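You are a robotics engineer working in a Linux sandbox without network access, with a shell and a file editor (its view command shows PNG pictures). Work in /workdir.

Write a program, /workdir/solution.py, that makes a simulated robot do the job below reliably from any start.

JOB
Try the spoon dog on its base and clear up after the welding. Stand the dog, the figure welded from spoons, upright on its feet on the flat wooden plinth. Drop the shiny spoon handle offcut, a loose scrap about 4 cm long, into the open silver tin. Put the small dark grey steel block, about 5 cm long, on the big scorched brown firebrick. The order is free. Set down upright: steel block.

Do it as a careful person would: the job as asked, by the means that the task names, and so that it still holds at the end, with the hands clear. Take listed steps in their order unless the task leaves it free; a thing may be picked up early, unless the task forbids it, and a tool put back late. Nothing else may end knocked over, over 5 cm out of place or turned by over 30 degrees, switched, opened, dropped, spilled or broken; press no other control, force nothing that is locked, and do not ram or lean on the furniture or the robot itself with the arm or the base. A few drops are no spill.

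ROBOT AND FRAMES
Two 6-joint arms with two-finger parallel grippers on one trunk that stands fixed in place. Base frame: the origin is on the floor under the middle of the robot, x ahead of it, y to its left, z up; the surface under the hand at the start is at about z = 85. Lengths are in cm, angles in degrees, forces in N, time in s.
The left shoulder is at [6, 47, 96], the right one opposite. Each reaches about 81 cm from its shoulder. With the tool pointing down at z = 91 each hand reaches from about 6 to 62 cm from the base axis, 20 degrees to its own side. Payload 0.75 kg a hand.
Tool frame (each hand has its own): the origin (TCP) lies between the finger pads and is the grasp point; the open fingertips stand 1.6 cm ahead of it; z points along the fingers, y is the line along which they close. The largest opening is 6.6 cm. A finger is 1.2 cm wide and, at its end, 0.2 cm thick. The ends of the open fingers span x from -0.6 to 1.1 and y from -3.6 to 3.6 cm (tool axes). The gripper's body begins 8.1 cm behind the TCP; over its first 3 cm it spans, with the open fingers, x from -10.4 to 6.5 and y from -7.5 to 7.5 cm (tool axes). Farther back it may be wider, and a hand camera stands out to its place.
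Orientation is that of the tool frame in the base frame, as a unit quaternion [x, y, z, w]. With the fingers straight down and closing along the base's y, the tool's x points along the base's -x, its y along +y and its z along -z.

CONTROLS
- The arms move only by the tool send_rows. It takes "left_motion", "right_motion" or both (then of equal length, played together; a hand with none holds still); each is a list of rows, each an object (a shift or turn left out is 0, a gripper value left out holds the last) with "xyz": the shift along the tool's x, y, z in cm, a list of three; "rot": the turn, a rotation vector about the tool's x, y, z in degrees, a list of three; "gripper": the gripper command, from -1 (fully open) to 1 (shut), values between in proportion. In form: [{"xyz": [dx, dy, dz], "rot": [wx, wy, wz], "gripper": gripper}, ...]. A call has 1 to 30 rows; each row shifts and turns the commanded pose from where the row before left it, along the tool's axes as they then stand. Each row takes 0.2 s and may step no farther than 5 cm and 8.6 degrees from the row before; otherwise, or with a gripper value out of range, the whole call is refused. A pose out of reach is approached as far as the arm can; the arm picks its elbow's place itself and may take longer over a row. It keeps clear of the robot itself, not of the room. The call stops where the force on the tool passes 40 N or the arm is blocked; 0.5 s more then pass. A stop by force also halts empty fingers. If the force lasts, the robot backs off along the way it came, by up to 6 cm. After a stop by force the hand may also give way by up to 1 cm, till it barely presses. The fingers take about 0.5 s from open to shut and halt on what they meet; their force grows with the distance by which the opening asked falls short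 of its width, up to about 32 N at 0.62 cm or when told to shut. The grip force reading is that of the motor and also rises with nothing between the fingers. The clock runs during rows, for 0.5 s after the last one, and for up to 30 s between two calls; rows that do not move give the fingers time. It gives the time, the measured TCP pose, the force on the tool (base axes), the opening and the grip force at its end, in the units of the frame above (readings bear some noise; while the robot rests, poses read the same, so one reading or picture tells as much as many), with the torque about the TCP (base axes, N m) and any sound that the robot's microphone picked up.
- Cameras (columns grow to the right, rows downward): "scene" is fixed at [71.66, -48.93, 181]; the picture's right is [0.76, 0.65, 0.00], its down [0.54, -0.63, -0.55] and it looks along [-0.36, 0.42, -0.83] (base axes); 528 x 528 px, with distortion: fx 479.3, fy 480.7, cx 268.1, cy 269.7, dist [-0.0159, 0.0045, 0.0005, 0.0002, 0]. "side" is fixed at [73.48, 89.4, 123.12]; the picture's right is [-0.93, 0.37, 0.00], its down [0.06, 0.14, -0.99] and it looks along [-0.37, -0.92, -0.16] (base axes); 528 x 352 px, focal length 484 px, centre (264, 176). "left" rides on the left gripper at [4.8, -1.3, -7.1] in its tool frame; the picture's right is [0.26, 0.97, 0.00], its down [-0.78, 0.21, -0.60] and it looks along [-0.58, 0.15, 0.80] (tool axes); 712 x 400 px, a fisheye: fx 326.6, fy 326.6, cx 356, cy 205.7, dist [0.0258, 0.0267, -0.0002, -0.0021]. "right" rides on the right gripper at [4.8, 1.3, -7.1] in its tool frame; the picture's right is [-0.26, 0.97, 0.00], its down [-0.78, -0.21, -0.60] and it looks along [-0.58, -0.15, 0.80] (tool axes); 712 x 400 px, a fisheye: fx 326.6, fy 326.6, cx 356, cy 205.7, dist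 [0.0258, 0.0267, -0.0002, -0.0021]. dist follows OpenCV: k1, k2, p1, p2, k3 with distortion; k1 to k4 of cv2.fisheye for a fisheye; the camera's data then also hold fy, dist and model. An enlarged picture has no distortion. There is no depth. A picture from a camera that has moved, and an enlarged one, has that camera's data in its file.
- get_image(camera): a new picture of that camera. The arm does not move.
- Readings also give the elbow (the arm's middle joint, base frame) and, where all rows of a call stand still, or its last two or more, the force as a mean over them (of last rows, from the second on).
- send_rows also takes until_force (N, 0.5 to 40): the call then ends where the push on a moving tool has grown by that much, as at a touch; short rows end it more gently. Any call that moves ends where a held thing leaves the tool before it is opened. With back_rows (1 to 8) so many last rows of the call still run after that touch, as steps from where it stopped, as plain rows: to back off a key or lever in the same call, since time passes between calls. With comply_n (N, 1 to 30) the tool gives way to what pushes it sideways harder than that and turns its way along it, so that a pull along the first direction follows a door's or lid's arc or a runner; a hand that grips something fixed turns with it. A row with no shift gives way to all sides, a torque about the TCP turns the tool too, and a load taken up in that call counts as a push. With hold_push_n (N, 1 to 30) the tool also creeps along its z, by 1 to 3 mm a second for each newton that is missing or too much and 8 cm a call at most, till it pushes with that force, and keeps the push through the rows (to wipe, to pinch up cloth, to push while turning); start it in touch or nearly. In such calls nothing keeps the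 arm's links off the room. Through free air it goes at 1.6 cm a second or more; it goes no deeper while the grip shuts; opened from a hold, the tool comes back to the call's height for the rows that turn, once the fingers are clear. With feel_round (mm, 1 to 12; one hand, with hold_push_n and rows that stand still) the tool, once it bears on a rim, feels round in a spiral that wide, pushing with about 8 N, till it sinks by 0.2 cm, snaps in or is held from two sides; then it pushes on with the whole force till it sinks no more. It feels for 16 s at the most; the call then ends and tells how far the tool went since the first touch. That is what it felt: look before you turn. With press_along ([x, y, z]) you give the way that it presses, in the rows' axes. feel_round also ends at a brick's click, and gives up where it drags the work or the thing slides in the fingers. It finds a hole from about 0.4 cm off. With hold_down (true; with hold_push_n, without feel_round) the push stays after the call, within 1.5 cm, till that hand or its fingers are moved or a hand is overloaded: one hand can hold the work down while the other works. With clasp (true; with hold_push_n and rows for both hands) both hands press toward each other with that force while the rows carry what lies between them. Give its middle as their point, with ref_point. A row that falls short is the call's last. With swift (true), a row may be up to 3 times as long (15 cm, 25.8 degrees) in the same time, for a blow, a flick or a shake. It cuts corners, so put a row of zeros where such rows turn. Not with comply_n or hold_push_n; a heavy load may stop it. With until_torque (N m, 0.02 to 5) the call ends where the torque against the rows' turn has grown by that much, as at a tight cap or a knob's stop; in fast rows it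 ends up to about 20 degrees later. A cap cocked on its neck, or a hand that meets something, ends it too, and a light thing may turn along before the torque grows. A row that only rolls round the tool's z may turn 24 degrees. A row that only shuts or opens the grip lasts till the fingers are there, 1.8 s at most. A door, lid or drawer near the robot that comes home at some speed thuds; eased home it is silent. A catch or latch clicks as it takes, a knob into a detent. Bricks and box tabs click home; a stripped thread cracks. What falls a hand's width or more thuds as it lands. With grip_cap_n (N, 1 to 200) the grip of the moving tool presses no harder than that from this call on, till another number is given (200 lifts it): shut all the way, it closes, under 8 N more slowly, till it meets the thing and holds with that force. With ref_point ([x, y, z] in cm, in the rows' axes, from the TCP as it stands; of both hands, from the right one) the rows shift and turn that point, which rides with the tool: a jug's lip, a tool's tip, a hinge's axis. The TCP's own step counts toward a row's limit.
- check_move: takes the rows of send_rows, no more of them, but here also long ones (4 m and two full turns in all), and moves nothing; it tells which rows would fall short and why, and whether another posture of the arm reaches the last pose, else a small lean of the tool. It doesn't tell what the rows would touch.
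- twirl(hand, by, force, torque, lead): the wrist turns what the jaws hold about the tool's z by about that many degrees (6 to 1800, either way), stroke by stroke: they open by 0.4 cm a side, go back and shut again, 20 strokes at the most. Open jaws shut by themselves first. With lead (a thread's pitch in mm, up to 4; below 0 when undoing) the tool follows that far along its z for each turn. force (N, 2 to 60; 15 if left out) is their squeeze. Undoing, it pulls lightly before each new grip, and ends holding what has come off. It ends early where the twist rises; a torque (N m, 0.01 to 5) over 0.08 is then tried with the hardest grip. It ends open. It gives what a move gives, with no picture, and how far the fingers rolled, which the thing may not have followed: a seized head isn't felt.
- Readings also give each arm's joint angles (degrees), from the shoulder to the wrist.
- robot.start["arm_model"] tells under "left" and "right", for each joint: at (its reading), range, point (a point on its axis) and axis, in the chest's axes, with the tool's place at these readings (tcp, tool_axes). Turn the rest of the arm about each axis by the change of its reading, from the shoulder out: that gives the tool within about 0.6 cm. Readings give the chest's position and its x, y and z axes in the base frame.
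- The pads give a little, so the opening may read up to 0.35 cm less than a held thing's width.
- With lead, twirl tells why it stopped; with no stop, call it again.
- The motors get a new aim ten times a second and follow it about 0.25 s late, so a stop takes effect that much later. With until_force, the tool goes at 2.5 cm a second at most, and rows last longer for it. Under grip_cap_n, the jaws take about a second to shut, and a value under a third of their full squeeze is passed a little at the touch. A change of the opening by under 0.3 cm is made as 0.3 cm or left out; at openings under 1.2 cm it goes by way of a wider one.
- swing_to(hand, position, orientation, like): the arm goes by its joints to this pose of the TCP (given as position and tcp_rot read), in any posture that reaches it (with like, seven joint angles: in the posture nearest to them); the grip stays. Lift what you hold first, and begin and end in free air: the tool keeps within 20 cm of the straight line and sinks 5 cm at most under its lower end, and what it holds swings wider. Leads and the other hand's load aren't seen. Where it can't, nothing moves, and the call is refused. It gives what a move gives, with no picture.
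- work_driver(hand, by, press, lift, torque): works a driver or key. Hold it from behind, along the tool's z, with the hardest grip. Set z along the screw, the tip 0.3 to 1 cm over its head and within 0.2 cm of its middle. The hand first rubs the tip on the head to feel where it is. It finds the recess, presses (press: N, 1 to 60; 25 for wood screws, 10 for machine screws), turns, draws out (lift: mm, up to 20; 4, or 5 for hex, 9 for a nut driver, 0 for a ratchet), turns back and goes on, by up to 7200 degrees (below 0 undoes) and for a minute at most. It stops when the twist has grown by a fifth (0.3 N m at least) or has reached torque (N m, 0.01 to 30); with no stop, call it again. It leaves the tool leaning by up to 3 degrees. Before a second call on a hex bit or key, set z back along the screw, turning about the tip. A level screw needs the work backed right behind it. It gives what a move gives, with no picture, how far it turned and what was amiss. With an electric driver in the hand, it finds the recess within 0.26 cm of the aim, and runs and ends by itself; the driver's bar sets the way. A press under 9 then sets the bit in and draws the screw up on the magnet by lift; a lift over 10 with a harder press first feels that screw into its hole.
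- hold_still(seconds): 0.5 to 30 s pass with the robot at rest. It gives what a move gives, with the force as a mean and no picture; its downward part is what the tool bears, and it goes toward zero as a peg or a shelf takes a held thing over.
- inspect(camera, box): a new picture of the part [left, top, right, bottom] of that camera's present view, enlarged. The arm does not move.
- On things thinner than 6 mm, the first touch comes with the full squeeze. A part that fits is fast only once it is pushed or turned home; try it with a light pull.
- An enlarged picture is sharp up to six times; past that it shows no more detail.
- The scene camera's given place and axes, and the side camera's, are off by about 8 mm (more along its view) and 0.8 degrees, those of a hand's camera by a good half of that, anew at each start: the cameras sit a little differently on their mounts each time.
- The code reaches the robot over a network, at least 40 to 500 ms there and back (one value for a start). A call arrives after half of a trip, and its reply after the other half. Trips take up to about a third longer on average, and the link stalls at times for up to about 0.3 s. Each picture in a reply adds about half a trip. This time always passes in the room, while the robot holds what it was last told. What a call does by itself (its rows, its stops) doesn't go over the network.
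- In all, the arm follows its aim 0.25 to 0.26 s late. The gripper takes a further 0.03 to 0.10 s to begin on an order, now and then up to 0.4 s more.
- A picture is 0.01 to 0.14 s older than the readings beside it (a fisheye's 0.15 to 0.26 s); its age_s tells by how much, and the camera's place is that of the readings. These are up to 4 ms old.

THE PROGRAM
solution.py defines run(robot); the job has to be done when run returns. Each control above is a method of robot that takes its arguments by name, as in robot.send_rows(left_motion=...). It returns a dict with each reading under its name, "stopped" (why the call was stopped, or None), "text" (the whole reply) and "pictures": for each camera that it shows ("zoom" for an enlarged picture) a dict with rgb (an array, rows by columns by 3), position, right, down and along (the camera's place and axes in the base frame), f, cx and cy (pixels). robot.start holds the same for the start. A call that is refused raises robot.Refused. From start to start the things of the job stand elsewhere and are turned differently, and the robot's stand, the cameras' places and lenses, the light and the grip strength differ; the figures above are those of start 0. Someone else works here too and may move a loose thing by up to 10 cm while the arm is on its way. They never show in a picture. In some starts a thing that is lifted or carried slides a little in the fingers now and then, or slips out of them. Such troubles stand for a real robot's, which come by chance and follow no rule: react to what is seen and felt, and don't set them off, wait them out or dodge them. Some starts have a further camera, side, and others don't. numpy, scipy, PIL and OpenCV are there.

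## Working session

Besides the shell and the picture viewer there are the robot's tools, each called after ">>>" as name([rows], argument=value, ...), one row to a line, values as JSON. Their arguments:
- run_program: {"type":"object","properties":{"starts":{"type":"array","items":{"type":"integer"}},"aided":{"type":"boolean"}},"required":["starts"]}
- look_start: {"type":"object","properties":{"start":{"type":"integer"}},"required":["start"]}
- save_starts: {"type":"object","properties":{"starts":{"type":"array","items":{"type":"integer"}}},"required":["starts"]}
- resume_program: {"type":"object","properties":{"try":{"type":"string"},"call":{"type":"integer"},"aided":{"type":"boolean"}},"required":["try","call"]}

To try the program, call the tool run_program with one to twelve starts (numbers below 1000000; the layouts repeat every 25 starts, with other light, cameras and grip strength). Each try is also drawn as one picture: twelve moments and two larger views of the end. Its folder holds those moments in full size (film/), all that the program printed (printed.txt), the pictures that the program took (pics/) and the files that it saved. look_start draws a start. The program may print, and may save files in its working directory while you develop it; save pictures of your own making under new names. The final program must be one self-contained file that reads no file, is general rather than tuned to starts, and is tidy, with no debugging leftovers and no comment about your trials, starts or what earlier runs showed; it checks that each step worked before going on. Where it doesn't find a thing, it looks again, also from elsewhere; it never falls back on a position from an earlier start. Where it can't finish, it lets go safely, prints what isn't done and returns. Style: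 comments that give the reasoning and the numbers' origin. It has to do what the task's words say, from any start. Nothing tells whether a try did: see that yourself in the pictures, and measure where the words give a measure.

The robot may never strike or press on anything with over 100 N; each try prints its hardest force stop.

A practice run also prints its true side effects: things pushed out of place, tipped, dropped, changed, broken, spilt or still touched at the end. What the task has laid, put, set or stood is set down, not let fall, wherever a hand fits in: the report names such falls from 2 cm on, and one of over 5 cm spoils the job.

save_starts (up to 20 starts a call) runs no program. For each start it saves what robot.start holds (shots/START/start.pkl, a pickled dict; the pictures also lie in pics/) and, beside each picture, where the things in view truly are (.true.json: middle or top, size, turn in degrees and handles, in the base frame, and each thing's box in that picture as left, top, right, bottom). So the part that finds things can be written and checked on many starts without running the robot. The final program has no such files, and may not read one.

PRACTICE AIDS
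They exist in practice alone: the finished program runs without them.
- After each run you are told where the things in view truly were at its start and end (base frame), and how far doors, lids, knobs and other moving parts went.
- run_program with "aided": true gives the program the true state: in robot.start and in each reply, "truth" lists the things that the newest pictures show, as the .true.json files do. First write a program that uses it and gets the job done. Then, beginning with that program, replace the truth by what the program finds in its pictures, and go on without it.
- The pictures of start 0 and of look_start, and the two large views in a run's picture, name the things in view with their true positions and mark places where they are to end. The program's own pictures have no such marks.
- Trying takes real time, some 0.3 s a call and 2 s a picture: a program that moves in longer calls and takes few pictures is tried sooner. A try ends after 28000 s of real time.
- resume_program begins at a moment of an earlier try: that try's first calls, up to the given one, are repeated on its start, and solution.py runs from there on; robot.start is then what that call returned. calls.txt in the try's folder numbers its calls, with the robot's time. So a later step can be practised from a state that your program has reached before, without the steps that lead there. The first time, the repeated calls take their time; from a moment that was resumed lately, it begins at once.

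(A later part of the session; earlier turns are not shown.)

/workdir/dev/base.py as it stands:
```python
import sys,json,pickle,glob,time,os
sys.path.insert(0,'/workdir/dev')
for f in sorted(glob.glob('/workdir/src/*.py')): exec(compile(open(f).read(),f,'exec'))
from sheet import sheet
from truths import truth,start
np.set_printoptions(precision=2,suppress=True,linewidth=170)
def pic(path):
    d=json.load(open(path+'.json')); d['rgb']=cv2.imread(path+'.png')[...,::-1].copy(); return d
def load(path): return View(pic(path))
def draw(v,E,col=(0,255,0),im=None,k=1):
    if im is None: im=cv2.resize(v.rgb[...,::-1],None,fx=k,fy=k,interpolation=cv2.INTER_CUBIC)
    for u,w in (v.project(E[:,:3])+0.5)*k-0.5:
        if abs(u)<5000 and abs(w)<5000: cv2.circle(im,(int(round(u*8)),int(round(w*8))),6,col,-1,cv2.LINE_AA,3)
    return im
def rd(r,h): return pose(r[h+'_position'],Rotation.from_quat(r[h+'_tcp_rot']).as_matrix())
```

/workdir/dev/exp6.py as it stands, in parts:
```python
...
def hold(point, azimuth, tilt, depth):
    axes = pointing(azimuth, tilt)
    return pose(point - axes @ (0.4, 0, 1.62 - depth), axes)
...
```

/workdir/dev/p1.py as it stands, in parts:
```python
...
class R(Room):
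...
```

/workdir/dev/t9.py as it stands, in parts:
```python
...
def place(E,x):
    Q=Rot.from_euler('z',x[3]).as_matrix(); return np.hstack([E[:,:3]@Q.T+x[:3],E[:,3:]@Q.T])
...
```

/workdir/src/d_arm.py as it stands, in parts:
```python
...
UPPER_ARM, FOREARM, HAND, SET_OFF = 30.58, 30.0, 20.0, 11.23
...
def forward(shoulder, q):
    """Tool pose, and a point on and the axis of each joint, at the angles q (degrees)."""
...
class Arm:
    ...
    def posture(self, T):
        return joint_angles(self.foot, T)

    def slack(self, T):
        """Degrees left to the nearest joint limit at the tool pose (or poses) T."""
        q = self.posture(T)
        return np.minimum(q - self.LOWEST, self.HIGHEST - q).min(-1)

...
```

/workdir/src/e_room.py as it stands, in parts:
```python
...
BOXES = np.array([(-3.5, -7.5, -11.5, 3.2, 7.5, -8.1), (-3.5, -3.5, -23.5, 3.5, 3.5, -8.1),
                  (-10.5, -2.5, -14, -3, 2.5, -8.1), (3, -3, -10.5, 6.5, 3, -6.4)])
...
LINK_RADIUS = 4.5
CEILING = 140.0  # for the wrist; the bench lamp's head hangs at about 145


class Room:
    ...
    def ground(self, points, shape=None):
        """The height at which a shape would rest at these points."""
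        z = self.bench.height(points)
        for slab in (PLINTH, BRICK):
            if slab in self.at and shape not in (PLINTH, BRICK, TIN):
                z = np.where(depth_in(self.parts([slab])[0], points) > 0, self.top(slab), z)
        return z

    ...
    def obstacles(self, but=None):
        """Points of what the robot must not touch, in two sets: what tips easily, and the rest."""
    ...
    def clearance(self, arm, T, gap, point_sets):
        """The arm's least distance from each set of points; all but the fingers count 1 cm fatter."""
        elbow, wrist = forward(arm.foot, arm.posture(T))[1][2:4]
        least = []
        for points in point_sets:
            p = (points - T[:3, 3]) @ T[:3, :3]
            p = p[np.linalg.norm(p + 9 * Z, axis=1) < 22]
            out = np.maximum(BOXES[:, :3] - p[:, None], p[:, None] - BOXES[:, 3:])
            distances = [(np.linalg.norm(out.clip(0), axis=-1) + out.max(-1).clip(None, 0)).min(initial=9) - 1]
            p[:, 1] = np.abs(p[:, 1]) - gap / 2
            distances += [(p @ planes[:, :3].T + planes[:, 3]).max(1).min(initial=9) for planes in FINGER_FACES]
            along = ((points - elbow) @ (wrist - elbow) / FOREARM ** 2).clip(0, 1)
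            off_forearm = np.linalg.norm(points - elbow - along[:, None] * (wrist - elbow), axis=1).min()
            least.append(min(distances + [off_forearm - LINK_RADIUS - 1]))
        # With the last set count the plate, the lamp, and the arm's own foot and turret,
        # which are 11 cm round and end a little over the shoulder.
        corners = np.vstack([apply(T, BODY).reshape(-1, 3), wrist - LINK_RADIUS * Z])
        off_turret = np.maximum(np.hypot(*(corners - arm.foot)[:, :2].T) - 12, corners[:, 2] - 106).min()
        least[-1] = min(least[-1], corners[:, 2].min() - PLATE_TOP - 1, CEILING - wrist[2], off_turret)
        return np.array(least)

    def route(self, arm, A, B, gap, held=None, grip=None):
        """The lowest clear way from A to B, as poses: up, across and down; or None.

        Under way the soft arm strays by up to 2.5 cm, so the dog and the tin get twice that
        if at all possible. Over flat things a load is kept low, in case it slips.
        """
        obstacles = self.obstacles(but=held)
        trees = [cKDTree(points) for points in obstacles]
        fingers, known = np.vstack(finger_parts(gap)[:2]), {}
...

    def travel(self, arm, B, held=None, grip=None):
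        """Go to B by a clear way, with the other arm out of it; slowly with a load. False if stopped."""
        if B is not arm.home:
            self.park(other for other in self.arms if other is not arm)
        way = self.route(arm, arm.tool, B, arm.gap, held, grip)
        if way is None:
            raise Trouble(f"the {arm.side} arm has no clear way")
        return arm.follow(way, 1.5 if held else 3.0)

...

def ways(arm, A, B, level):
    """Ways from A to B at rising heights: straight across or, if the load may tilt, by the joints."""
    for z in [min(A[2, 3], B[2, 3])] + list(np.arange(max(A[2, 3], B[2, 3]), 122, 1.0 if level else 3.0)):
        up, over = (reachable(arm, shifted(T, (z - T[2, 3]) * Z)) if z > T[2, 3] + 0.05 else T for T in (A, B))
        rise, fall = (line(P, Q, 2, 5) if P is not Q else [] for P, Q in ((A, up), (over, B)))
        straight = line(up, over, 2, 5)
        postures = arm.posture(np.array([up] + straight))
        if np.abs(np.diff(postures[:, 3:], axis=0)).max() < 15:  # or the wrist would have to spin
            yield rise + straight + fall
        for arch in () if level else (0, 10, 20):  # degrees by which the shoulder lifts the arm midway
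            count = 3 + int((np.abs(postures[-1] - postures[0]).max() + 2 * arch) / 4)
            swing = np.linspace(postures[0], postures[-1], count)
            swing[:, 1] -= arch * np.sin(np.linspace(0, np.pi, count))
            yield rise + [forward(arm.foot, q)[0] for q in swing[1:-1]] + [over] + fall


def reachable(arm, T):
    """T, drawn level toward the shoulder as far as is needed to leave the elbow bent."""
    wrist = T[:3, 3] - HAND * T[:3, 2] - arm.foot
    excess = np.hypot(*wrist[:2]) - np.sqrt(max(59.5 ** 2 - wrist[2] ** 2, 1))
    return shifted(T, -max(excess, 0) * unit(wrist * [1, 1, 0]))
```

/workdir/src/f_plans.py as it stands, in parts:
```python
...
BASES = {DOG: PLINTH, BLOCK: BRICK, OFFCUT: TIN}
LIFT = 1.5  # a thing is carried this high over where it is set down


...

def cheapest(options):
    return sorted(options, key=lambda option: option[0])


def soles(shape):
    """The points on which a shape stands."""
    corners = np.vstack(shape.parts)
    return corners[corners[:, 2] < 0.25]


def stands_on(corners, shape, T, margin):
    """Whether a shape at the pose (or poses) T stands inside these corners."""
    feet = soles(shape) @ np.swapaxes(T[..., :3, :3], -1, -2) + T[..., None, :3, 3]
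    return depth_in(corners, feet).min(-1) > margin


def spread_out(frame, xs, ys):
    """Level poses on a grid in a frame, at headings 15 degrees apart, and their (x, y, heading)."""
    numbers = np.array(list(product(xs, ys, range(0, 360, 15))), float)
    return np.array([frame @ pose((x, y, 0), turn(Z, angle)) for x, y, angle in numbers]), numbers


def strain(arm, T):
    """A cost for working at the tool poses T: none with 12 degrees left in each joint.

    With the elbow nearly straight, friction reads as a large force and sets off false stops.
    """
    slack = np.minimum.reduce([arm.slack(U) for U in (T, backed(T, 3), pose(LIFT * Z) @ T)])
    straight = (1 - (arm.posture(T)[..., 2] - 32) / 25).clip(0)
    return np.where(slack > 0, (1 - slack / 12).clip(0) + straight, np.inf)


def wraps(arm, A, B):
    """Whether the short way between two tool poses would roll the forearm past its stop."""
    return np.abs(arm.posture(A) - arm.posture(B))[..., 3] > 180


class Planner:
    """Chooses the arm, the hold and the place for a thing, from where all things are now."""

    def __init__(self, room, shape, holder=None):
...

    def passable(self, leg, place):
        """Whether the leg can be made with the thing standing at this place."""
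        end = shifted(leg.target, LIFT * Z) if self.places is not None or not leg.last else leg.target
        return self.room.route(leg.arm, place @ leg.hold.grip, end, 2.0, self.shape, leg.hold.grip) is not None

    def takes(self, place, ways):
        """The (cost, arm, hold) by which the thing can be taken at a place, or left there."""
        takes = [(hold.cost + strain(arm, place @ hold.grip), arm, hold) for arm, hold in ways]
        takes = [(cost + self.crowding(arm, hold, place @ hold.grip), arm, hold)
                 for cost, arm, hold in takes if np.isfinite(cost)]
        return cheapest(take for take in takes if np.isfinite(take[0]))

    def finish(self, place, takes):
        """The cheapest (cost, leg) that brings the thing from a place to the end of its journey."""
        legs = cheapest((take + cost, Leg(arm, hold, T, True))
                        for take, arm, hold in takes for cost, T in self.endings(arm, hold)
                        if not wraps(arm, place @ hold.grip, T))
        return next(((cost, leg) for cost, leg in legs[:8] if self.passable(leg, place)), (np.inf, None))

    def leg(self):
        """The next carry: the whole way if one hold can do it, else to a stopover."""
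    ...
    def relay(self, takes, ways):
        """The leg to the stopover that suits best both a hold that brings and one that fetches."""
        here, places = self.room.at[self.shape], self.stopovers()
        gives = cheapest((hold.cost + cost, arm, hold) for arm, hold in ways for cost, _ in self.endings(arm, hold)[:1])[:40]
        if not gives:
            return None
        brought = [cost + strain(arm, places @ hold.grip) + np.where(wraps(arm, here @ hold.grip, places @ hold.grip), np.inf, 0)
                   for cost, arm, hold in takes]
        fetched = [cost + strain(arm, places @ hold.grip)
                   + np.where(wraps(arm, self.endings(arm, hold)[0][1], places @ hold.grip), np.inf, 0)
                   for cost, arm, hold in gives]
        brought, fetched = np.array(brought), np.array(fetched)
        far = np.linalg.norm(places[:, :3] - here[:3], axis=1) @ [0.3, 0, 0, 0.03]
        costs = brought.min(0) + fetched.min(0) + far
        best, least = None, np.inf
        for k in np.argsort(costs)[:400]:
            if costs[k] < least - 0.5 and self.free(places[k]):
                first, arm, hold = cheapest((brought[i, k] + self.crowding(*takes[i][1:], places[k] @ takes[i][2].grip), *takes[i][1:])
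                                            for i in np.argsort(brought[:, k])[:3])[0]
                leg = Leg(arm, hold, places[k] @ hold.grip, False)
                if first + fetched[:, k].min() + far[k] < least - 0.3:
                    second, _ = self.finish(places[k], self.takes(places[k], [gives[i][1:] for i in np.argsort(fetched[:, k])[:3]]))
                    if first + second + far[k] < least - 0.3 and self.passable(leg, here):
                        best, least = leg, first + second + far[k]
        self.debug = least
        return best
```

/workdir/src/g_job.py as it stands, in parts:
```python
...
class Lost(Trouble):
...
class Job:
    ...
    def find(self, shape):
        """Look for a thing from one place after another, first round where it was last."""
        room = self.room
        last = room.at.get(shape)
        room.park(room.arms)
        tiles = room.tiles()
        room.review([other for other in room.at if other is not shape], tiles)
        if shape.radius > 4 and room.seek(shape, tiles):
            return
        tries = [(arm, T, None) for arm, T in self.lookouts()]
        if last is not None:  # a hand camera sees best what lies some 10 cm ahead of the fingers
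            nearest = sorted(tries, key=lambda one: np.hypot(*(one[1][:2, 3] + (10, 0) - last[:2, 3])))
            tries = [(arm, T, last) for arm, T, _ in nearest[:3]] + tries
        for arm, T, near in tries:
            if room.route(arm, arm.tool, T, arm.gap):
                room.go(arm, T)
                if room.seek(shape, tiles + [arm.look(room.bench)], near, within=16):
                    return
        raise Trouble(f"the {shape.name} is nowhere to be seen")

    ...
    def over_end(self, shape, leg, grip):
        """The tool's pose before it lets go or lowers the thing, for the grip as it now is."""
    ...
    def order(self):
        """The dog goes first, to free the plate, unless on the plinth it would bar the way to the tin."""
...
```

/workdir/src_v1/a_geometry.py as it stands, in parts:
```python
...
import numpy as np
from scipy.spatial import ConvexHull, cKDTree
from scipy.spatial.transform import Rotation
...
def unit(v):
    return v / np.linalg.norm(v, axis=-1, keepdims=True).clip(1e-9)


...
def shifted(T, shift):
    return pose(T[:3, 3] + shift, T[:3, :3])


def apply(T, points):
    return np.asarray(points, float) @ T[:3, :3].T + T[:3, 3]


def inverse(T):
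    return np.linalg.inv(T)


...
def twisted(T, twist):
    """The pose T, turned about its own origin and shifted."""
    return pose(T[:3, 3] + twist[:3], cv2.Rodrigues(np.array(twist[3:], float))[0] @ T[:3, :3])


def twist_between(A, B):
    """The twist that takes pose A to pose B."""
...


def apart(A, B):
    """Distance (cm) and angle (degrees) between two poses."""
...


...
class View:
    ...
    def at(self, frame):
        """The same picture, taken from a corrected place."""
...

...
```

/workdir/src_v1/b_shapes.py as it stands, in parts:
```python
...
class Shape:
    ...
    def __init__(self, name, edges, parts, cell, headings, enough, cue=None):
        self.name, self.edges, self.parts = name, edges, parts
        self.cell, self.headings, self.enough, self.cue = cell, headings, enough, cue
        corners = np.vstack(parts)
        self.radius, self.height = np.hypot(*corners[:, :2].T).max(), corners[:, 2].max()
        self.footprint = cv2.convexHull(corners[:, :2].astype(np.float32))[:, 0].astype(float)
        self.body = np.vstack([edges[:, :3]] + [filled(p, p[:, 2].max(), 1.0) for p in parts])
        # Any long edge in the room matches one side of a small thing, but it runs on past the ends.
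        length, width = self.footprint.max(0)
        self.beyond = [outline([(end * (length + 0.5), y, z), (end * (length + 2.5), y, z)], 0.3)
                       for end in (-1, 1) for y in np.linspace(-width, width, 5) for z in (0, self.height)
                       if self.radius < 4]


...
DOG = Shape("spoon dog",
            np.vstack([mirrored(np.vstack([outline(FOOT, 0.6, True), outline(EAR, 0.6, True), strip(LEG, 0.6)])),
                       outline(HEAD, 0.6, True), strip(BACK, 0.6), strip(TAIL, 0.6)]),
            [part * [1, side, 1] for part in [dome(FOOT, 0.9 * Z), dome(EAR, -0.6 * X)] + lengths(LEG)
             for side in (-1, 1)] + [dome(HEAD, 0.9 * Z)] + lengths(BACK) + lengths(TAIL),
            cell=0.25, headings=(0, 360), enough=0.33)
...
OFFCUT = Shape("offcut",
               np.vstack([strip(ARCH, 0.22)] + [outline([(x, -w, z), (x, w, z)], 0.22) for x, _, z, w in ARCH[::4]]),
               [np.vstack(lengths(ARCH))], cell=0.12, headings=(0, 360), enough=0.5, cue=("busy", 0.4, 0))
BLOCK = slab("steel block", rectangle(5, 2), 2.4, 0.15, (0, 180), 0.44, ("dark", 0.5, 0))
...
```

```bash
cd /workdir && sed 's/  */ /g' runs/026_start112/out.txt | sed -n '41,46p;58,63p' | cut -c1-220; sed -n '47,54p;71,78p' runs/026_start112/calls.txt; ls runs/026_start112/film; cat dev/q5.py; cat dev/sheet.py
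```

```text
[49] shut gap 1.94 33.1
[50] STOP [] stopped in row 10 (left hand): the held thing left the tool; the commanded pose is now the measured one
[50] travel left False [43. 6. 94.] (5, 1.2) left 22.3 gap 0.0
[50] TROUBLE the steel block is not where it should be
[51] open [24.38 -5.72 96.86]
[53] travel left True [ 24. 47. 114.] (5, 3) left 0.3 gap 4.96
[73] shut gap 1.94 32.8
[74] STOP [] stopped in row 7 (left hand): the held thing left the tool; the commanded pose is now the measured one
[74] travel left False [43. 6. 94.] (5, 1.2) left 22.1 gap 0.0
[74] TROUBLE the steel block is not where it should be
[75] open [24.22 -5.22 95.46]
[77] travel left True [ 24. 47. 114.] (5, 3) left 0.4 gap 4.96
47 118.9 s get_image
48 119.2 s inspect
49 121.2 s send_rows
50 124.4 s send_rows
51 126.1 s send_rows
52 128.9 s send_rows
53 135.2 s send_rows
54 135.4 s inspect
71 170.1 s get_image
72 170.4 s inspect
73 172.4 s send_rows
74 175.2 s send_rows
75 177.0 s send_rows
76 179.9 s send_rows
77 186.2 s send_rows
78 186.3 s inspect
00_0s.png
01_22s.png
02_43s.png
03_56s.png
04_76s.png
05_97s.png
06_119s.png
07_143s.png
08_175s.png
09_200s.png
10_247s.png
11_290s.png
from recs import *
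ims=[]
for spec in sys.argv[2:]:
    d,n=spec.split(':'); run=Run(d); shape=eval(sys.argv[1])
    r=[r for r in run.rec if r[0]=='seek' and r[1]==shape.name and r[2][-1][0] in (int(n),int(n)-1,int(n)+1)][0]
    _,name,packed,near,floors,at,t,ok,m=r; room=run.room(at); Tt=run.true(shape,t)
    views=room.unhidden(run.views(packed),shape,Tt[2,3]); T=settle(shape,views,Tt if near is None else near)
    for v in views[-2:]:
        im=v.rgb[...,::-1].copy(); im[v.open==0]=(im[v.open==0]*.6+np.array([0,0,80])).astype(np.uint8)
        c=v.project(T[:3,3]+Z); rad=max(30,int(1.8*shape.radius*v.focal[0]/np.linalg.norm(T[:3,3]-v.eye))); k=360/(2*rad)
        M=np.array([[k,0,180-k*c[0]],[0,k,180-k*c[1]]]); im=cv2.warpAffine(im,M,(360,360),flags=cv2.INTER_CUBIC)
        E=carried(T,shape.edges); E=E[faces(v,E)]
        for u in v.project(E[:,:3])@M[:,:2].T+M[:,2]: cv2.circle(im,tuple(u.astype(int)),1,(0,255,0),-1)
        cv2.putText(im,f'{spec} {score(shape,[v],T):.2f}',(4,16),0,.5,(0,255,255),1); ims.append(im)
while len(ims)%4: ims.append(ims[0]*0)
cv2.imwrite('../view/a.png',np.vstack([np.hstack(ims[i:i+4]) for i in range(0,len(ims),4)]))
import cv2,numpy as np,glob,sys,os
def sheet(fs,out,cols=2,w=None,label=True):
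    ims=[]
    for f in fs:
        im=cv2.imread(f) if isinstance(f,str) else f.copy()
        if w: im=cv2.resize(im,(w,int(im.shape[0]*w/im.shape[1])),interpolation=cv2.INTER_AREA)
        if label and isinstance(f,str): cv2.putText(im,f.replace('/pics','').replace('runs/','')[-28:-4],(4,16),0,0.5,(0,255,255),1)
        ims.append(im)
    H=max(i.shape[0] for i in ims); W=max(i.shape[1] for i in ims)
    rows=(len(ims)+cols-1)//cols
    S=np.zeros((rows*H,cols*W,3),np.uint8)
    for k,im in enumerate(ims):
        if im.ndim==2: im=np.dstack([im]*3)
        S[k//cols*H:k//cols*H+im.shape[0],k%cols*W:k%cols*W+im.shape[1]]=im
    cv2.imwrite(out,S)
if __name__=='__main__':
    sheet(sys.argv[3:],'/workdir/view/a.png',int(sys.argv[1]),int(sys.argv[2]) or None)
```

```bash
cd /workdir/dev && cat p3.py; cat > p5.py <<'E'
from p1 import *
from g import *
E
cat > p5.py <<'E'
from p1 import *
# heights at which loads are carried
for n in map(int,sys.argv[1:]):
    room=R(n); job=Job.__new__(Job); job.room=room; out=[]
    for shape in job.order():
        for k in range(3):
            t0=time.time(); pl=Planner(room,shape); leg=pl.leg()
            A=room.at[shape]@leg.hold.grip; B=job.over_end(shape,leg,leg.hold.grip)
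            way=room.route(leg.arm,A,B,2,shape,leg.hold.grip)
            if way is None: out.append('NOWAY')
            else:
                P=np.array([apply(T@inverse(leg.hold.grip),soles(shape)) for T in way])
                h=np.array([(p[:,2]-room.ground(p)).min() for p in P]); rear=np.array([p[:,0].mean()-room.bench.rear for p in P])
                out.append(f'{shape.name[-5:]} {leg.arm.side[0]} n{len(way)} h max{h.max():.1f} mean{h.mean():.1f} rear{rear[h>2.5].min(initial=99):.0f} {room.debug[0]} {time.time()-t0:.0f}s')
            room.at[shape]=leg.target@inverse(leg.hold.grip)
            if leg.last: break
        if shape is OFFCUT: room.at.pop(OFFCUT)
    print(n,' | '.join(out),flush=True)
E
python3 p5.py $(seq 0 24)
```

```text
from p1 import *
def rt(room,arm,A,B,gap,held=None,grip=None):
    t0=time.time(); w=room.route(arm,A,B,gap,held,grip)
    if w is None: return 'NOWAY'
    ob=room.obstacles(but=held); c=np.array([room.clearance(arm,T,gap,ob) for T in w])
    return f'{room.debug[0]}/{c[:,0].min():.1f} z{max(T[2,3] for T in w):.0f} n{len(w)} {time.time()-t0:.0f}s'
for n in map(int,sys.argv[1:]):
    room=R(n)
    for shape in [eval(x) for x in os.environ.get("S","OFFCUT,BLOCK,DOG").split(",")]:
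        for k in range(3):
            t0=time.time(); pl=Planner(room,shape)
            try: leg=pl.leg()
            except Trouble as e: print(n,e,round(time.time()-t0,1)); break
            t0=time.time()-t0; arm,h=leg.arm,leg.hold; S=pl.start(h)
            a=rt(room,arm,arm.home,reachable(arm,backed(S,7)),h.opening)
            b=rt(room,arm,S,shifted(leg.target,(LIFT*Z if pl.places is not None or not leg.last else 0*Z)),1,shape,h.grip)
            room.at[shape]=leg.target@inverse(h.grip)
            if shape is OFFCUT and leg.last: room.at.pop(OFFCUT)
            c=rt(room,arm,reachable(arm,backed(leg.target,7)),arm.home,h.opening)
            print(f'{n:2} {shape.name[-5:]:5} {arm.side[0]}',describe(h),f'c{pl.debug:.1f}','->' if leg.last else 'RL',f'{t0:.0f}s |',a,'|',b,'|',c,flush=True)
            if leg.last: break
0 ffcut r n40 h max29.2 mean19.0 rear10 5 2s | block l n18 h max7.4 mean5.1 rear3 5 3s | n dog r n14 h max5.0 mean3.0 rear15 5 1s
1 block l n26 h max12.4 mean9.1 rear3 2 2s | n dog l n16 h max5.0 mean3.0 rear15 5 0s | ffcut l n25 h max15.1 mean11.0 rear8 5 1s
2 block l n15 h max4.4 mean2.9 rear3 2 3s | n dog l n15 h max5.0 mean3.1 rear13 5 0s | ffcut l n23 h max14.7 mean10.8 rear8 5 1s
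3 ffcut r n64 h max38.9 mean26.8 rear6 5 2s | block l n32 h max20.4 mean13.8 rear2 3.5 2s | n dog r n17 h max5.0 mean3.2 rear12 5 1s
4 block l n14 h max4.4 mean2.8 rear5 3.5 3s | n dog l n13 h max5.0 mean2.9 rear15 5 0s | ffcut l n26 h max16.2 mean11.7 rear8 5 1s
5 block l n15 h max4.4 mean2.9 rear4 2 3s | n dog l n13 h max5.0 mean2.9 rear15 5 0s | ffcut l n28 h max23.8 mean15.2 rear8 5 1s
6 block l n17 h max4.4 mean3.3 rear3 2 3s | n dog l n15 h max5.0 mean3.1 rear13 5 1s | ffcut l n23 h max15.0 mean10.7 rear8 5 1s
7 block l n18 h max4.4 mean3.2 rear3 2 2s | n dog l n12 h max5.0 mean2.7 rear16 5 0s | ffcut l n26 h max21.6 mean14.5 rear8 5 1s
8 ffcut l n12 h max7.7 mean5.0 rear4 5 26s | ffcut r n57 h max28.0 mean22.1 rear0 5 2s | block l n15 h max4.4 mean2.7 rear3 3.5 4s | n dog l n13 h max5.0 mean2.9 rear15 5 0s
9 block l n20 h max11.4 mean7.4 rear3 5 4s | n dog l n13 h max5.0 mean2.9 rear15 5 6s | n dog l n7 h max1.5 mean0.8 rear99 5 1s | ffcut l n24 h max15.8 mean11.2 rear8 5 1s
10 block l n40 h max29.4 mean18.4 rear2 5 5s | n dog l n16 h max5.0 mean3.2 rear14 5 0s | ffcut l n27 h max17.2 mean12.3 rear8 5 1s
11 block l n16 h max4.4 mean3.0 rear5 2 3s | n dog l n14 h max5.0 mean2.8 rear15 5 0s | ffcut l n27 h max16.7 mean12.0 rear8 5 1s
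12 ffcut r n39 h max29.3 mean19.0 rear10 5 1s | block l n39 h max28.4 mean17.2 rear-0 5 4s | n dog r n16 h max5.0 mean3.2 rear14 5 1s
13 ffcut r n47 h max32.5 mean21.7 rear7 5 2s | block r n27 h max14.4 mean10.0 rear4 2 2s | n dog r n16 h max5.0 mean3.0 rear14 5 0s
14 block l n17 h max4.4 mean3.3 rear4 3.5 2s | n dog l n16 h max5.0 mean3.2 rear12 5 0s | ffcut l n25 h max14.9 mean10.8 rear8 5 1s
15 block l n16 h max4.4 mean3.2 rear3 3.5 2s | n dog l n16 h max5.0 mean3.0 rear14 5 0s | ffcut l n22 h max14.6 mean10.7 rear8 5 1s
16 ffcut r n40 h max29.7 mean19.1 rear10 5 1s | block r n25 h max12.4 mean8.8 rear2 2 2s | n dog r n14 h max5.0 mean2.8 rear15 5 0s
17 ffcut r n55 h max32.8 mean22.5 rear8 5 2s | block r n15 h max5.4 mean3.2 rear2 5 3s | n dog r n15 h max5.2 mean3.1 rear15 5 0s
18 block l n16 h max4.4 mean3.0 rear3 3.5 3s | n dog l n15 h max5.0 mean2.9 rear14 5 0s | ffcut l n24 h max15.5 mean11.4 rear8 5 1s
19 ffcut r n56 h max39.7 mean26.5 rear6 5 2s | block l n19 h max7.4 mean5.3 rear4 5 2s | n dog r n14 h max5.0 mean2.8 rear14 5 0s
20 block l n16 h max7.4 mean4.8 rear5 5 4s | n dog l n16 h max5.0 mean3.2 rear15 5 1s | ffcut l n24 h max14.9 mean10.9 rear8 5 1s
21 ffcut r n56 h max39.8 mean26.5 rear6 5 2s | block l n14 h max4.4 mean2.8 rear5 5 1s | n dog r n13 h max5.0 mean2.9 rear15 5 0s
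22 block l n21 h max11.4 mean7.5 rear2 5 4s | n dog l n15 h max5.0 mean2.9 rear14 5 0s | ffcut l n27 h max16.5 mean11.8 rear8 5 1s
23 block l n19 h max9.4 mean6.2 rear3 3.5 4s | n dog l n15 h max5.0 mean3.1 rear14 5 0s | ffcut l n25 h max15.6 mean11.3 rear8 5 1s
24 block l n15 h max4.4 mean2.9 rear3 2 4s | n dog l n14 h max5.0 mean3.0 rear15 5 0s | ffcut l n28 h max24.0 mean15.4 rear8 5 1s
```

```bash
cd /workdir && cp -r src src_v2
python3 - <<'E'
p='src/e_room.py'; s=open(p).read()
a=s.index('    def route(self'); b=s.index('    def travel(self')
s=s[:a]+'''    def hazards(self, arm, T, gap, held, grip):
        """For many tool poses: the distances from tall things and from the rest, and a load's risk."""
        wrist, q = T[:, :3, 3] - HAND * T[:, :3, 2], np.radians(arm.posture(T) + [0, SET_OFF, 0, 0, 0, 0]).T
        elbow = arm.foot + UPPER_ARM * np.c_[np.sin(q[1]) * np.cos(q[0]), np.sin(q[1]) * np.sin(q[0]), np.cos(q[1])]
        balls = hand_balls(gap)
        if held:  # a load may pass 1 cm closer than the hand, for it is carried slowly
            load = apply(inverse(grip), held.outermost)
            balls = np.vstack([np.c_[load, np.full(len(load), -1)], balls])
        hand = balls[:, :3] @ T[:, :3, :3].transpose(0, 2, 1) + T[:, None, :3, 3]
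        centres = np.hstack([hand, np.linspace(wrist, elbow, 8, axis=1)])
        radii = np.r_[balls[:, 3], np.full(8, LINK_RADIUS + 1)]
        tall, low = (nearness(points, centres, r).min(1) for points, r in zip(self.obstacles(held), (radii.clip(0), radii)))
        above = centres[..., 2] - self.ground(centres)
        off_turret = np.maximum(np.linalg.norm((hand - arm.foot)[..., :2], axis=-1) - TURRET, hand[..., 2] - TURRET_TOP)
        low = np.minimum.reduce([low, (above - radii).min(1), CEILING - wrist[:, 2], (off_turret - balls[:, 3] + 3).min(1)])
        if not held:
            return tall, low, 0
        # What slips tumbles the farther the higher it falls, and must not go over the bench's edge.
        fall, inside = above[:, :len(load)].min(1), centres[:, :len(load), 0].mean(1) - self.bench.rear
        return tall, low, 0.4 * fall + 2 * (3 + 0.7 * fall - inside).clip(0)

    def route(self, arm, A, B, gap, held=None, grip=None):
        """The cost and the poses of the safest way from A to B; infinity and None if there is none.

        The ways tried are a few spines, each bent sideways and up over a lattice. The soft arm
        strays by up to 2.5 cm, so it keeps twice that from the dog and the tin where it can.
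        """
        if held:
            feet = apply(A @ inverse(grip), held.outermost)
            A = shifted(A, max(0, LIFT - (feet[:, 2] - self.ground(feet)).min()) * Z)
        found = [(np.inf, None)]
        for spine in spines(arm, A, B, level=held in (DOG, BLOCK)):
            nodes, ends = lattice(arm, spine)
            T = nodes.reshape(-1, 4, 4)
            usable = np.flatnonzero(arm.slack(T) > min(*arm.slack(T[ends]), 0) - 4)
            tall, low, danger = self.hazards(arm, T[usable], gap, held, grip)
            away = np.linalg.norm(T[usable, None, :3, 3] - T[ends, :3, 3], axis=-1)
            for room, least, wanted, weight in ((tall, 1.5, 5, 16), (low, 1.5, 3.2, 8)):
                # Near the two ends the way may be as tight as they are.
                least = np.minimum(least, (room[np.searchsorted(usable, ends)] - 0.5 + 0.2 * away).min(1))
                danger = danger + np.where(room < least, np.inf, weight * (1 - room / wanted).clip(0) ** 2 * 2)
            risk = np.full(len(T), np.inf)
            risk[usable] = danger
            found.append(cheapest_path(arm, nodes, risk, ends))
        self.debug = [round(f[0]) if f[1] else None for f in found[1:]]
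        return cheapest(found)[0]

'''+s[b:]
s=s.replace("        way = self.route(arm, arm.tool, B, arm.gap, held, grip)\n","        _, way = self.route(arm, arm.tool, B, arm.gap, held, grip)\n")
a=s.index('def ways(arm'); b=s.index('def reachable')
s=s[:a]+'''def cheapest(options):
    return sorted(options, key=lambda option: option[0])


def hand_balls(gap):
    """The hand as balls (x, y, z, radius) in the tool frame, about 1 cm fatter than it is."""
    balls = [(0.4 + 0.08 * z, side * (gap / 2 + 0.5 - 0.25 * z), z, 1.3 - 0.33 * z)
             for z in (1.2, 0, -1.5, -3.3, -5.8) for side in (-1, 1)]
    for low, high in BOXES.reshape(-1, 2, 3):
        counts = np.ceil((high - low) / 3.9).astype(int)
        cell = (high - low) / counts
        balls += [(*(low + cell * (np.array(index) + 0.5)), np.linalg.norm(cell) / 2) for index in np.ndindex(*counts)]
    return np.array(balls)


def nearness(points, centres, radii):
    """The balls' distances from the nearest of the points, or 6 where that is more."""
    distances = np.full(centres.shape[:-1], np.inf)
    near = centres[..., 2] - radii < points[:, 2].max() + 6
    distances[near] = cKDTree(points).query(centres[near], distance_upper_bound=6 + radii.max())[0]
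    return np.minimum(distances - radii, 6)


def spines(arm, A, B, level):
    """Plain ways from A to B: straight, turning early, evenly or late; or by the joints."""
    distance, angle = apart(A, B)
    twist, (first, last) = twist_between(A, B), arm.posture(np.array([A, B]))
    for start, share in ((0, 1), (0, 0.5), (0.5, 0.5)) if angle > 30 else ((0, 1),):
        s = np.linspace(0, 1, 2 + int(max(distance / 2.5, angle / share / 9)))
        turned = ((s - start) / share).clip(0, 1)
        yield np.array([twisted(A, np.r_[a * twist[:3], b * twist[3:]]) for a, b in zip(s, turned)])
    if not level and distance + angle > 20:
        count = 2 + int(max(distance / 2.5, np.abs(last - first).max() / 7))
        yield np.array([A] + [forward(arm.foot, q)[0] for q in np.linspace(first, last, count)[1:-1]] + [B])


def lattice(arm, spine):
    """The spine's poses at several offsets to its side and heights, and the indices of its ends."""
    (A, B), offsets = spine[[0, -1], :3, 3], np.arange(-15, 15.1, 2.5)
    heights = min(A[2], B[2]) + np.r_[0:6, 6:18:2, 18:40:3]
    heights = np.sort(np.r_[heights[(heights < 124) & (np.abs(heights - max(A[2], B[2])) > 0.4)], max(A[2], B[2])])
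    nodes = np.tile(spine[:, None, None], (1, len(offsets), len(heights), 1, 1))
    nodes[..., :3, 3] += offsets[:, None, None] * unit(np.cross(B - A, Z))
    nodes[..., 2, 3] = heights
    nodes = reachable(arm, nodes)
    ends = [(k, len(offsets) // 2, np.abs(heights - spine[k, 2, 3]).argmin()) for k in (0, len(spine) - 1)]
    for end in ends:
        nodes[end] = spine[end[0]]
    return nodes, np.ravel_multi_index(np.transpose(ends), nodes.shape[:3])


def cheapest_path(arm, nodes, risk, ends):
    """The cost and the poses of the way through a lattice on which length times risk is least."""
    T = nodes.reshape(-1, 4, 4)
    q, index = arm.posture(T), np.pad(np.arange(len(T)).reshape(nodes.shape[:3]), 1, constant_values=-1)
    pairs = np.vstack([np.c_[index.ravel(), np.roll(index, step, (0, 1, 2)).ravel()]
                       for step in product((0, -1), (-1, 0, 1), (-1, 0, 1)) if any(step)])
    i, j = pairs[(pairs >= 0).all(1) & np.isfinite(risk[pairs]).all(1)].T
    turning = np.abs(q[i] - q[j]).max(1)
    length = np.hypot(np.linalg.norm(T[i, :3, 3] - T[j, :3, 3], axis=1), turning / 5) + 0.01
    calm = turning < 18  # or the wrist would have to spin
    graph = csr_matrix(((length * (1 + (risk[i] + risk[j]) / 2))[calm], (i[calm], j[calm])), (len(T), len(T)))
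    costs, before = dijkstra(graph, indices=ends[0], return_predecessors=True)
    if np.isinf(costs[ends[1]]):
        return np.inf, None
    path = [ends[1]]
    while path[0] != ends[0]:
        path.insert(0, before[path[0]])
    way = T[path]
    way[1:-1, :3, 3] = (way[:-2, :3, 3] + 4 * way[1:-1, :3, 3] + way[2:, :3, 3]) / 6  # round the corners
    return costs[ends[1]], list(way)


def reachable(arm, T):
    """The tool pose (or poses) T, drawn level toward the shoulder as far as leaves the elbow bent."""
    wrist = T[..., :3, 3] - HAND * T[..., :3, 2] - arm.foot
    excess = np.linalg.norm(wrist[..., :2], axis=-1) - np.sqrt(np.maximum(59.5 ** 2 - wrist[..., 2] ** 2, 1))
    T = T.copy()
    T[..., :3, 3] -= np.maximum(excess, 0)[..., None] * unit(wrist * [1, 1, 0])
    return T
'''
s=s.replace('''CEILING = 140.0  # for the wrist; the bench lamp's head hangs at about 145
''','''TURRET, TURRET_TOP = 12.0, 106.0  # an arm's foot and turret are 11 cm round and end a little over the shoulder
CEILING = 140.0  # for the wrist; the bench lamp's head hangs at about 145
LIFT = 1.5  # a thing is carried this high over where it is taken and set down
''')
s=s.replace('''        # With the last set count the plate, the lamp, and the arm's own foot and turret,
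        # which are 11 cm round and end a little over the shoulder.
''','''        # With the last set count the plate, the lamp, and the arm's own turret.
''').replace("[:, :2].T) - 12, corners[:, 2] - 106).min()","[:, :2].T) - TURRET, corners[:, 2] - TURRET_TOP).min()")
open(p,'w').write(s)

p='src/a_geometry.py'; s=open(p).read()
s=s.replace("from scipy.spatial import ConvexHull","from scipy.sparse import csr_matrix\nfrom scipy.sparse.csgraph import dijkstra\nfrom scipy.spatial import ConvexHull")
open(p,'w').write(s)

p='src/b_shapes.py'; s=open(p).read()
s=s.replace('''        # Any long edge in the room''','''        outermost = corners[ConvexHull(corners, qhull_options="QJ").vertices]
        self.outermost = outermost[np.unique(np.round(outermost / (self.radius / 6)), axis=0, return_index=True)[1]]
        # Any long edge in the room''')
open(p,'w').write(s)

p='src/f_plans.py'; s=open(p).read()
s=s.replace('''LIFT = 1.5  # a thing is carried this high over where it is set down
''','').replace('''def cheapest(options):
    return sorted(options, key=lambda option: option[0])


''','')
a=s.index('    def passable'); b=s.index('    def takes')
s=s[:a]+'''    def carrying(self, leg, place):
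        """A cost for the way of a leg that begins with the thing at this place."""
        end = shifted(leg.target, LIFT * Z) if self.places is not None or not leg.last else leg.target
        return self.room.route(leg.arm, place @ leg.hold.grip, end, 2.0, self.shape, leg.hold.grip)[0] / 100

'''+s[b:]
s=s.replace('''        return next(((cost, leg) for cost, leg in legs[:8] if self.passable(leg, place)), (np.inf, None))
''','''        best, tried = (np.inf, None), []
        for cost, leg in legs:  # finding a way takes a second, so only legs that differ are tried
            ends = place @ leg.hold.grip, leg.target
            if len(tried) < tries and cost < best[0] - 1 and not any(
                    arm is leg.arm and max(apart(*pair)[1] for pair in zip(ends, others)) < 25 for arm, others in tried):
                tried.append((leg.arm, ends))
                best = cheapest([best, (cost + self.carrying(leg, place), leg)])[0]
        return best
''').replace("def finish(self, place, takes):","def finish(self, place, takes, tries=8):")
s=s.replace("self.passable(leg, here)","np.isfinite(self.carrying(leg, here))")
open(p,'w').write(s)
p='src/g_job.py'; s=open(p).read()
s=s.replace("if room.route(arm, arm.tool, T, arm.gap):","if room.route(arm, arm.tool, T, arm.gap)[1]:")
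open(p,'w').write(s)
E
cd dev && cat > p5.py <<'E'
from p1 import *
# heights at which loads are carried
def report(room,shape,leg,job):
    A=room.at[shape]@leg.hold.grip; B=job.over_end(shape,leg,leg.hold.grip); t0=time.time()
    c,way=room.route(leg.arm,A,B,2,shape,leg.hold.grip); t0=time.time()-t0
    if way is None: return 'NOWAY'
    P=np.array([apply(T@inverse(leg.hold.grip),soles(shape)) for T in way]); ob=room.obstacles(but=shape)
    cl=np.array([room.clearance(leg.arm,T,2,ob) for T in way])
    h=np.array([(p[:,2]-room.ground(p)).min() for p in P]); rear=np.array([p[:,0].mean()-room.bench.rear for p in P])
    return f'n{len(way)} h{h.max():.0f}/{h.mean():.0f} rear{rear[h>2.6].min(initial=99):.0f} tall{cl[:,0].min():.1f}({cl[0,0]:.1f}) {room.debug} {t0:.1f}s'
if __name__=='__main__':
  for n in map(int,sys.argv[1:]):
    room=R(n); job=Job.__new__(Job); job.room=room; out=[]
    for shape in [eval(x) for x in os.environ['S'].split(',')] if 'S' in os.environ else job.order():
        for k in range(3):
            t0=time.time(); pl=Planner(room,shape)
            try: leg=pl.leg()
            except Trouble: out.append('FAIL '+shape.name); break
            out.append(f'{shape.name[-5:]} {leg.arm.side[0]}{"" if leg.last else " RL"} c{pl.debug:.1f} {time.time()-t0:.0f}s '+report(room,shape,leg,job))
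            room.at[shape]=leg.target@inverse(leg.hold.grip)
            if leg.last: break
        if shape is OFFCUT: room.at.pop(OFFCUT)
    print(n,' | '.join(out),flush=True)
E
python3 -c "
from base import *
print([len(s.outermost) for s in (DOG,BLOCK,OFFCUT)],len(hand_balls(2)))"; python3 p5.py 0 1 3 10 12
```

```text
[31, 8, 10] 46
0 ffcut r c11.1 8s n25 h22/12 rear8 tall2.3(8.0) [None, None, None, 496] 1.9s | block l c2.3 3s n11 h4/3 rear6 tall4.5(5.4) [68] 0.1s | n dog r c1.3 0s n10 h4/2 rear15 tall8.0(8.0) [48] 0.1s
1 block l c3.4 2s n13 h4/3 rear9 tall3.2(3.2) [136, 120, 144] 0.6s | n dog l c4.1 0s n12 h3/2 rear15 tall8.0(8.0) [56] 0.1s | ffcut l c7.1 6s n22 h15/7 rear8 tall2.4(8.0) [279, 366, 300, 282] 1.3s
3 ffcut r c11.5 7s n28 h22/12 rear8 tall2.4(8.0) [None, None, None, 489] 1.8s | block l c3.5 2s n13 h5/3 rear9 tall3.3(3.3) [106, 106, 108] 0.5s | n dog r c1.8 2s n12 h4/2 rear12 tall8.0(8.0) [58, 62, 62] 0.5s
10 block l c1.8 4s n11 h4/3 rear6 tall4.5(4.5) [73, 73, 73] 0.5s | n dog l c4.1 1s n12 h4/2 rear14 tall8.0(8.0) [55] 0.2s | ffcut l c7.6 7s n24 h15/7 rear8 tall2.3(8.0) [309, 411, 327, 316] 1.2s
12 ffcut r c11.0 8s n25 h22/12 rear8 tall2.4(8.0) [None, None, None, 498] 2.0s | block l c2.5 3s n11 h5/3 rear7 tall2.4(2.9) [88] 0.1s | n dog r c1.4 1s n12 h4/2 rear14 tall8.0(8.0) [57] 0.2s
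```

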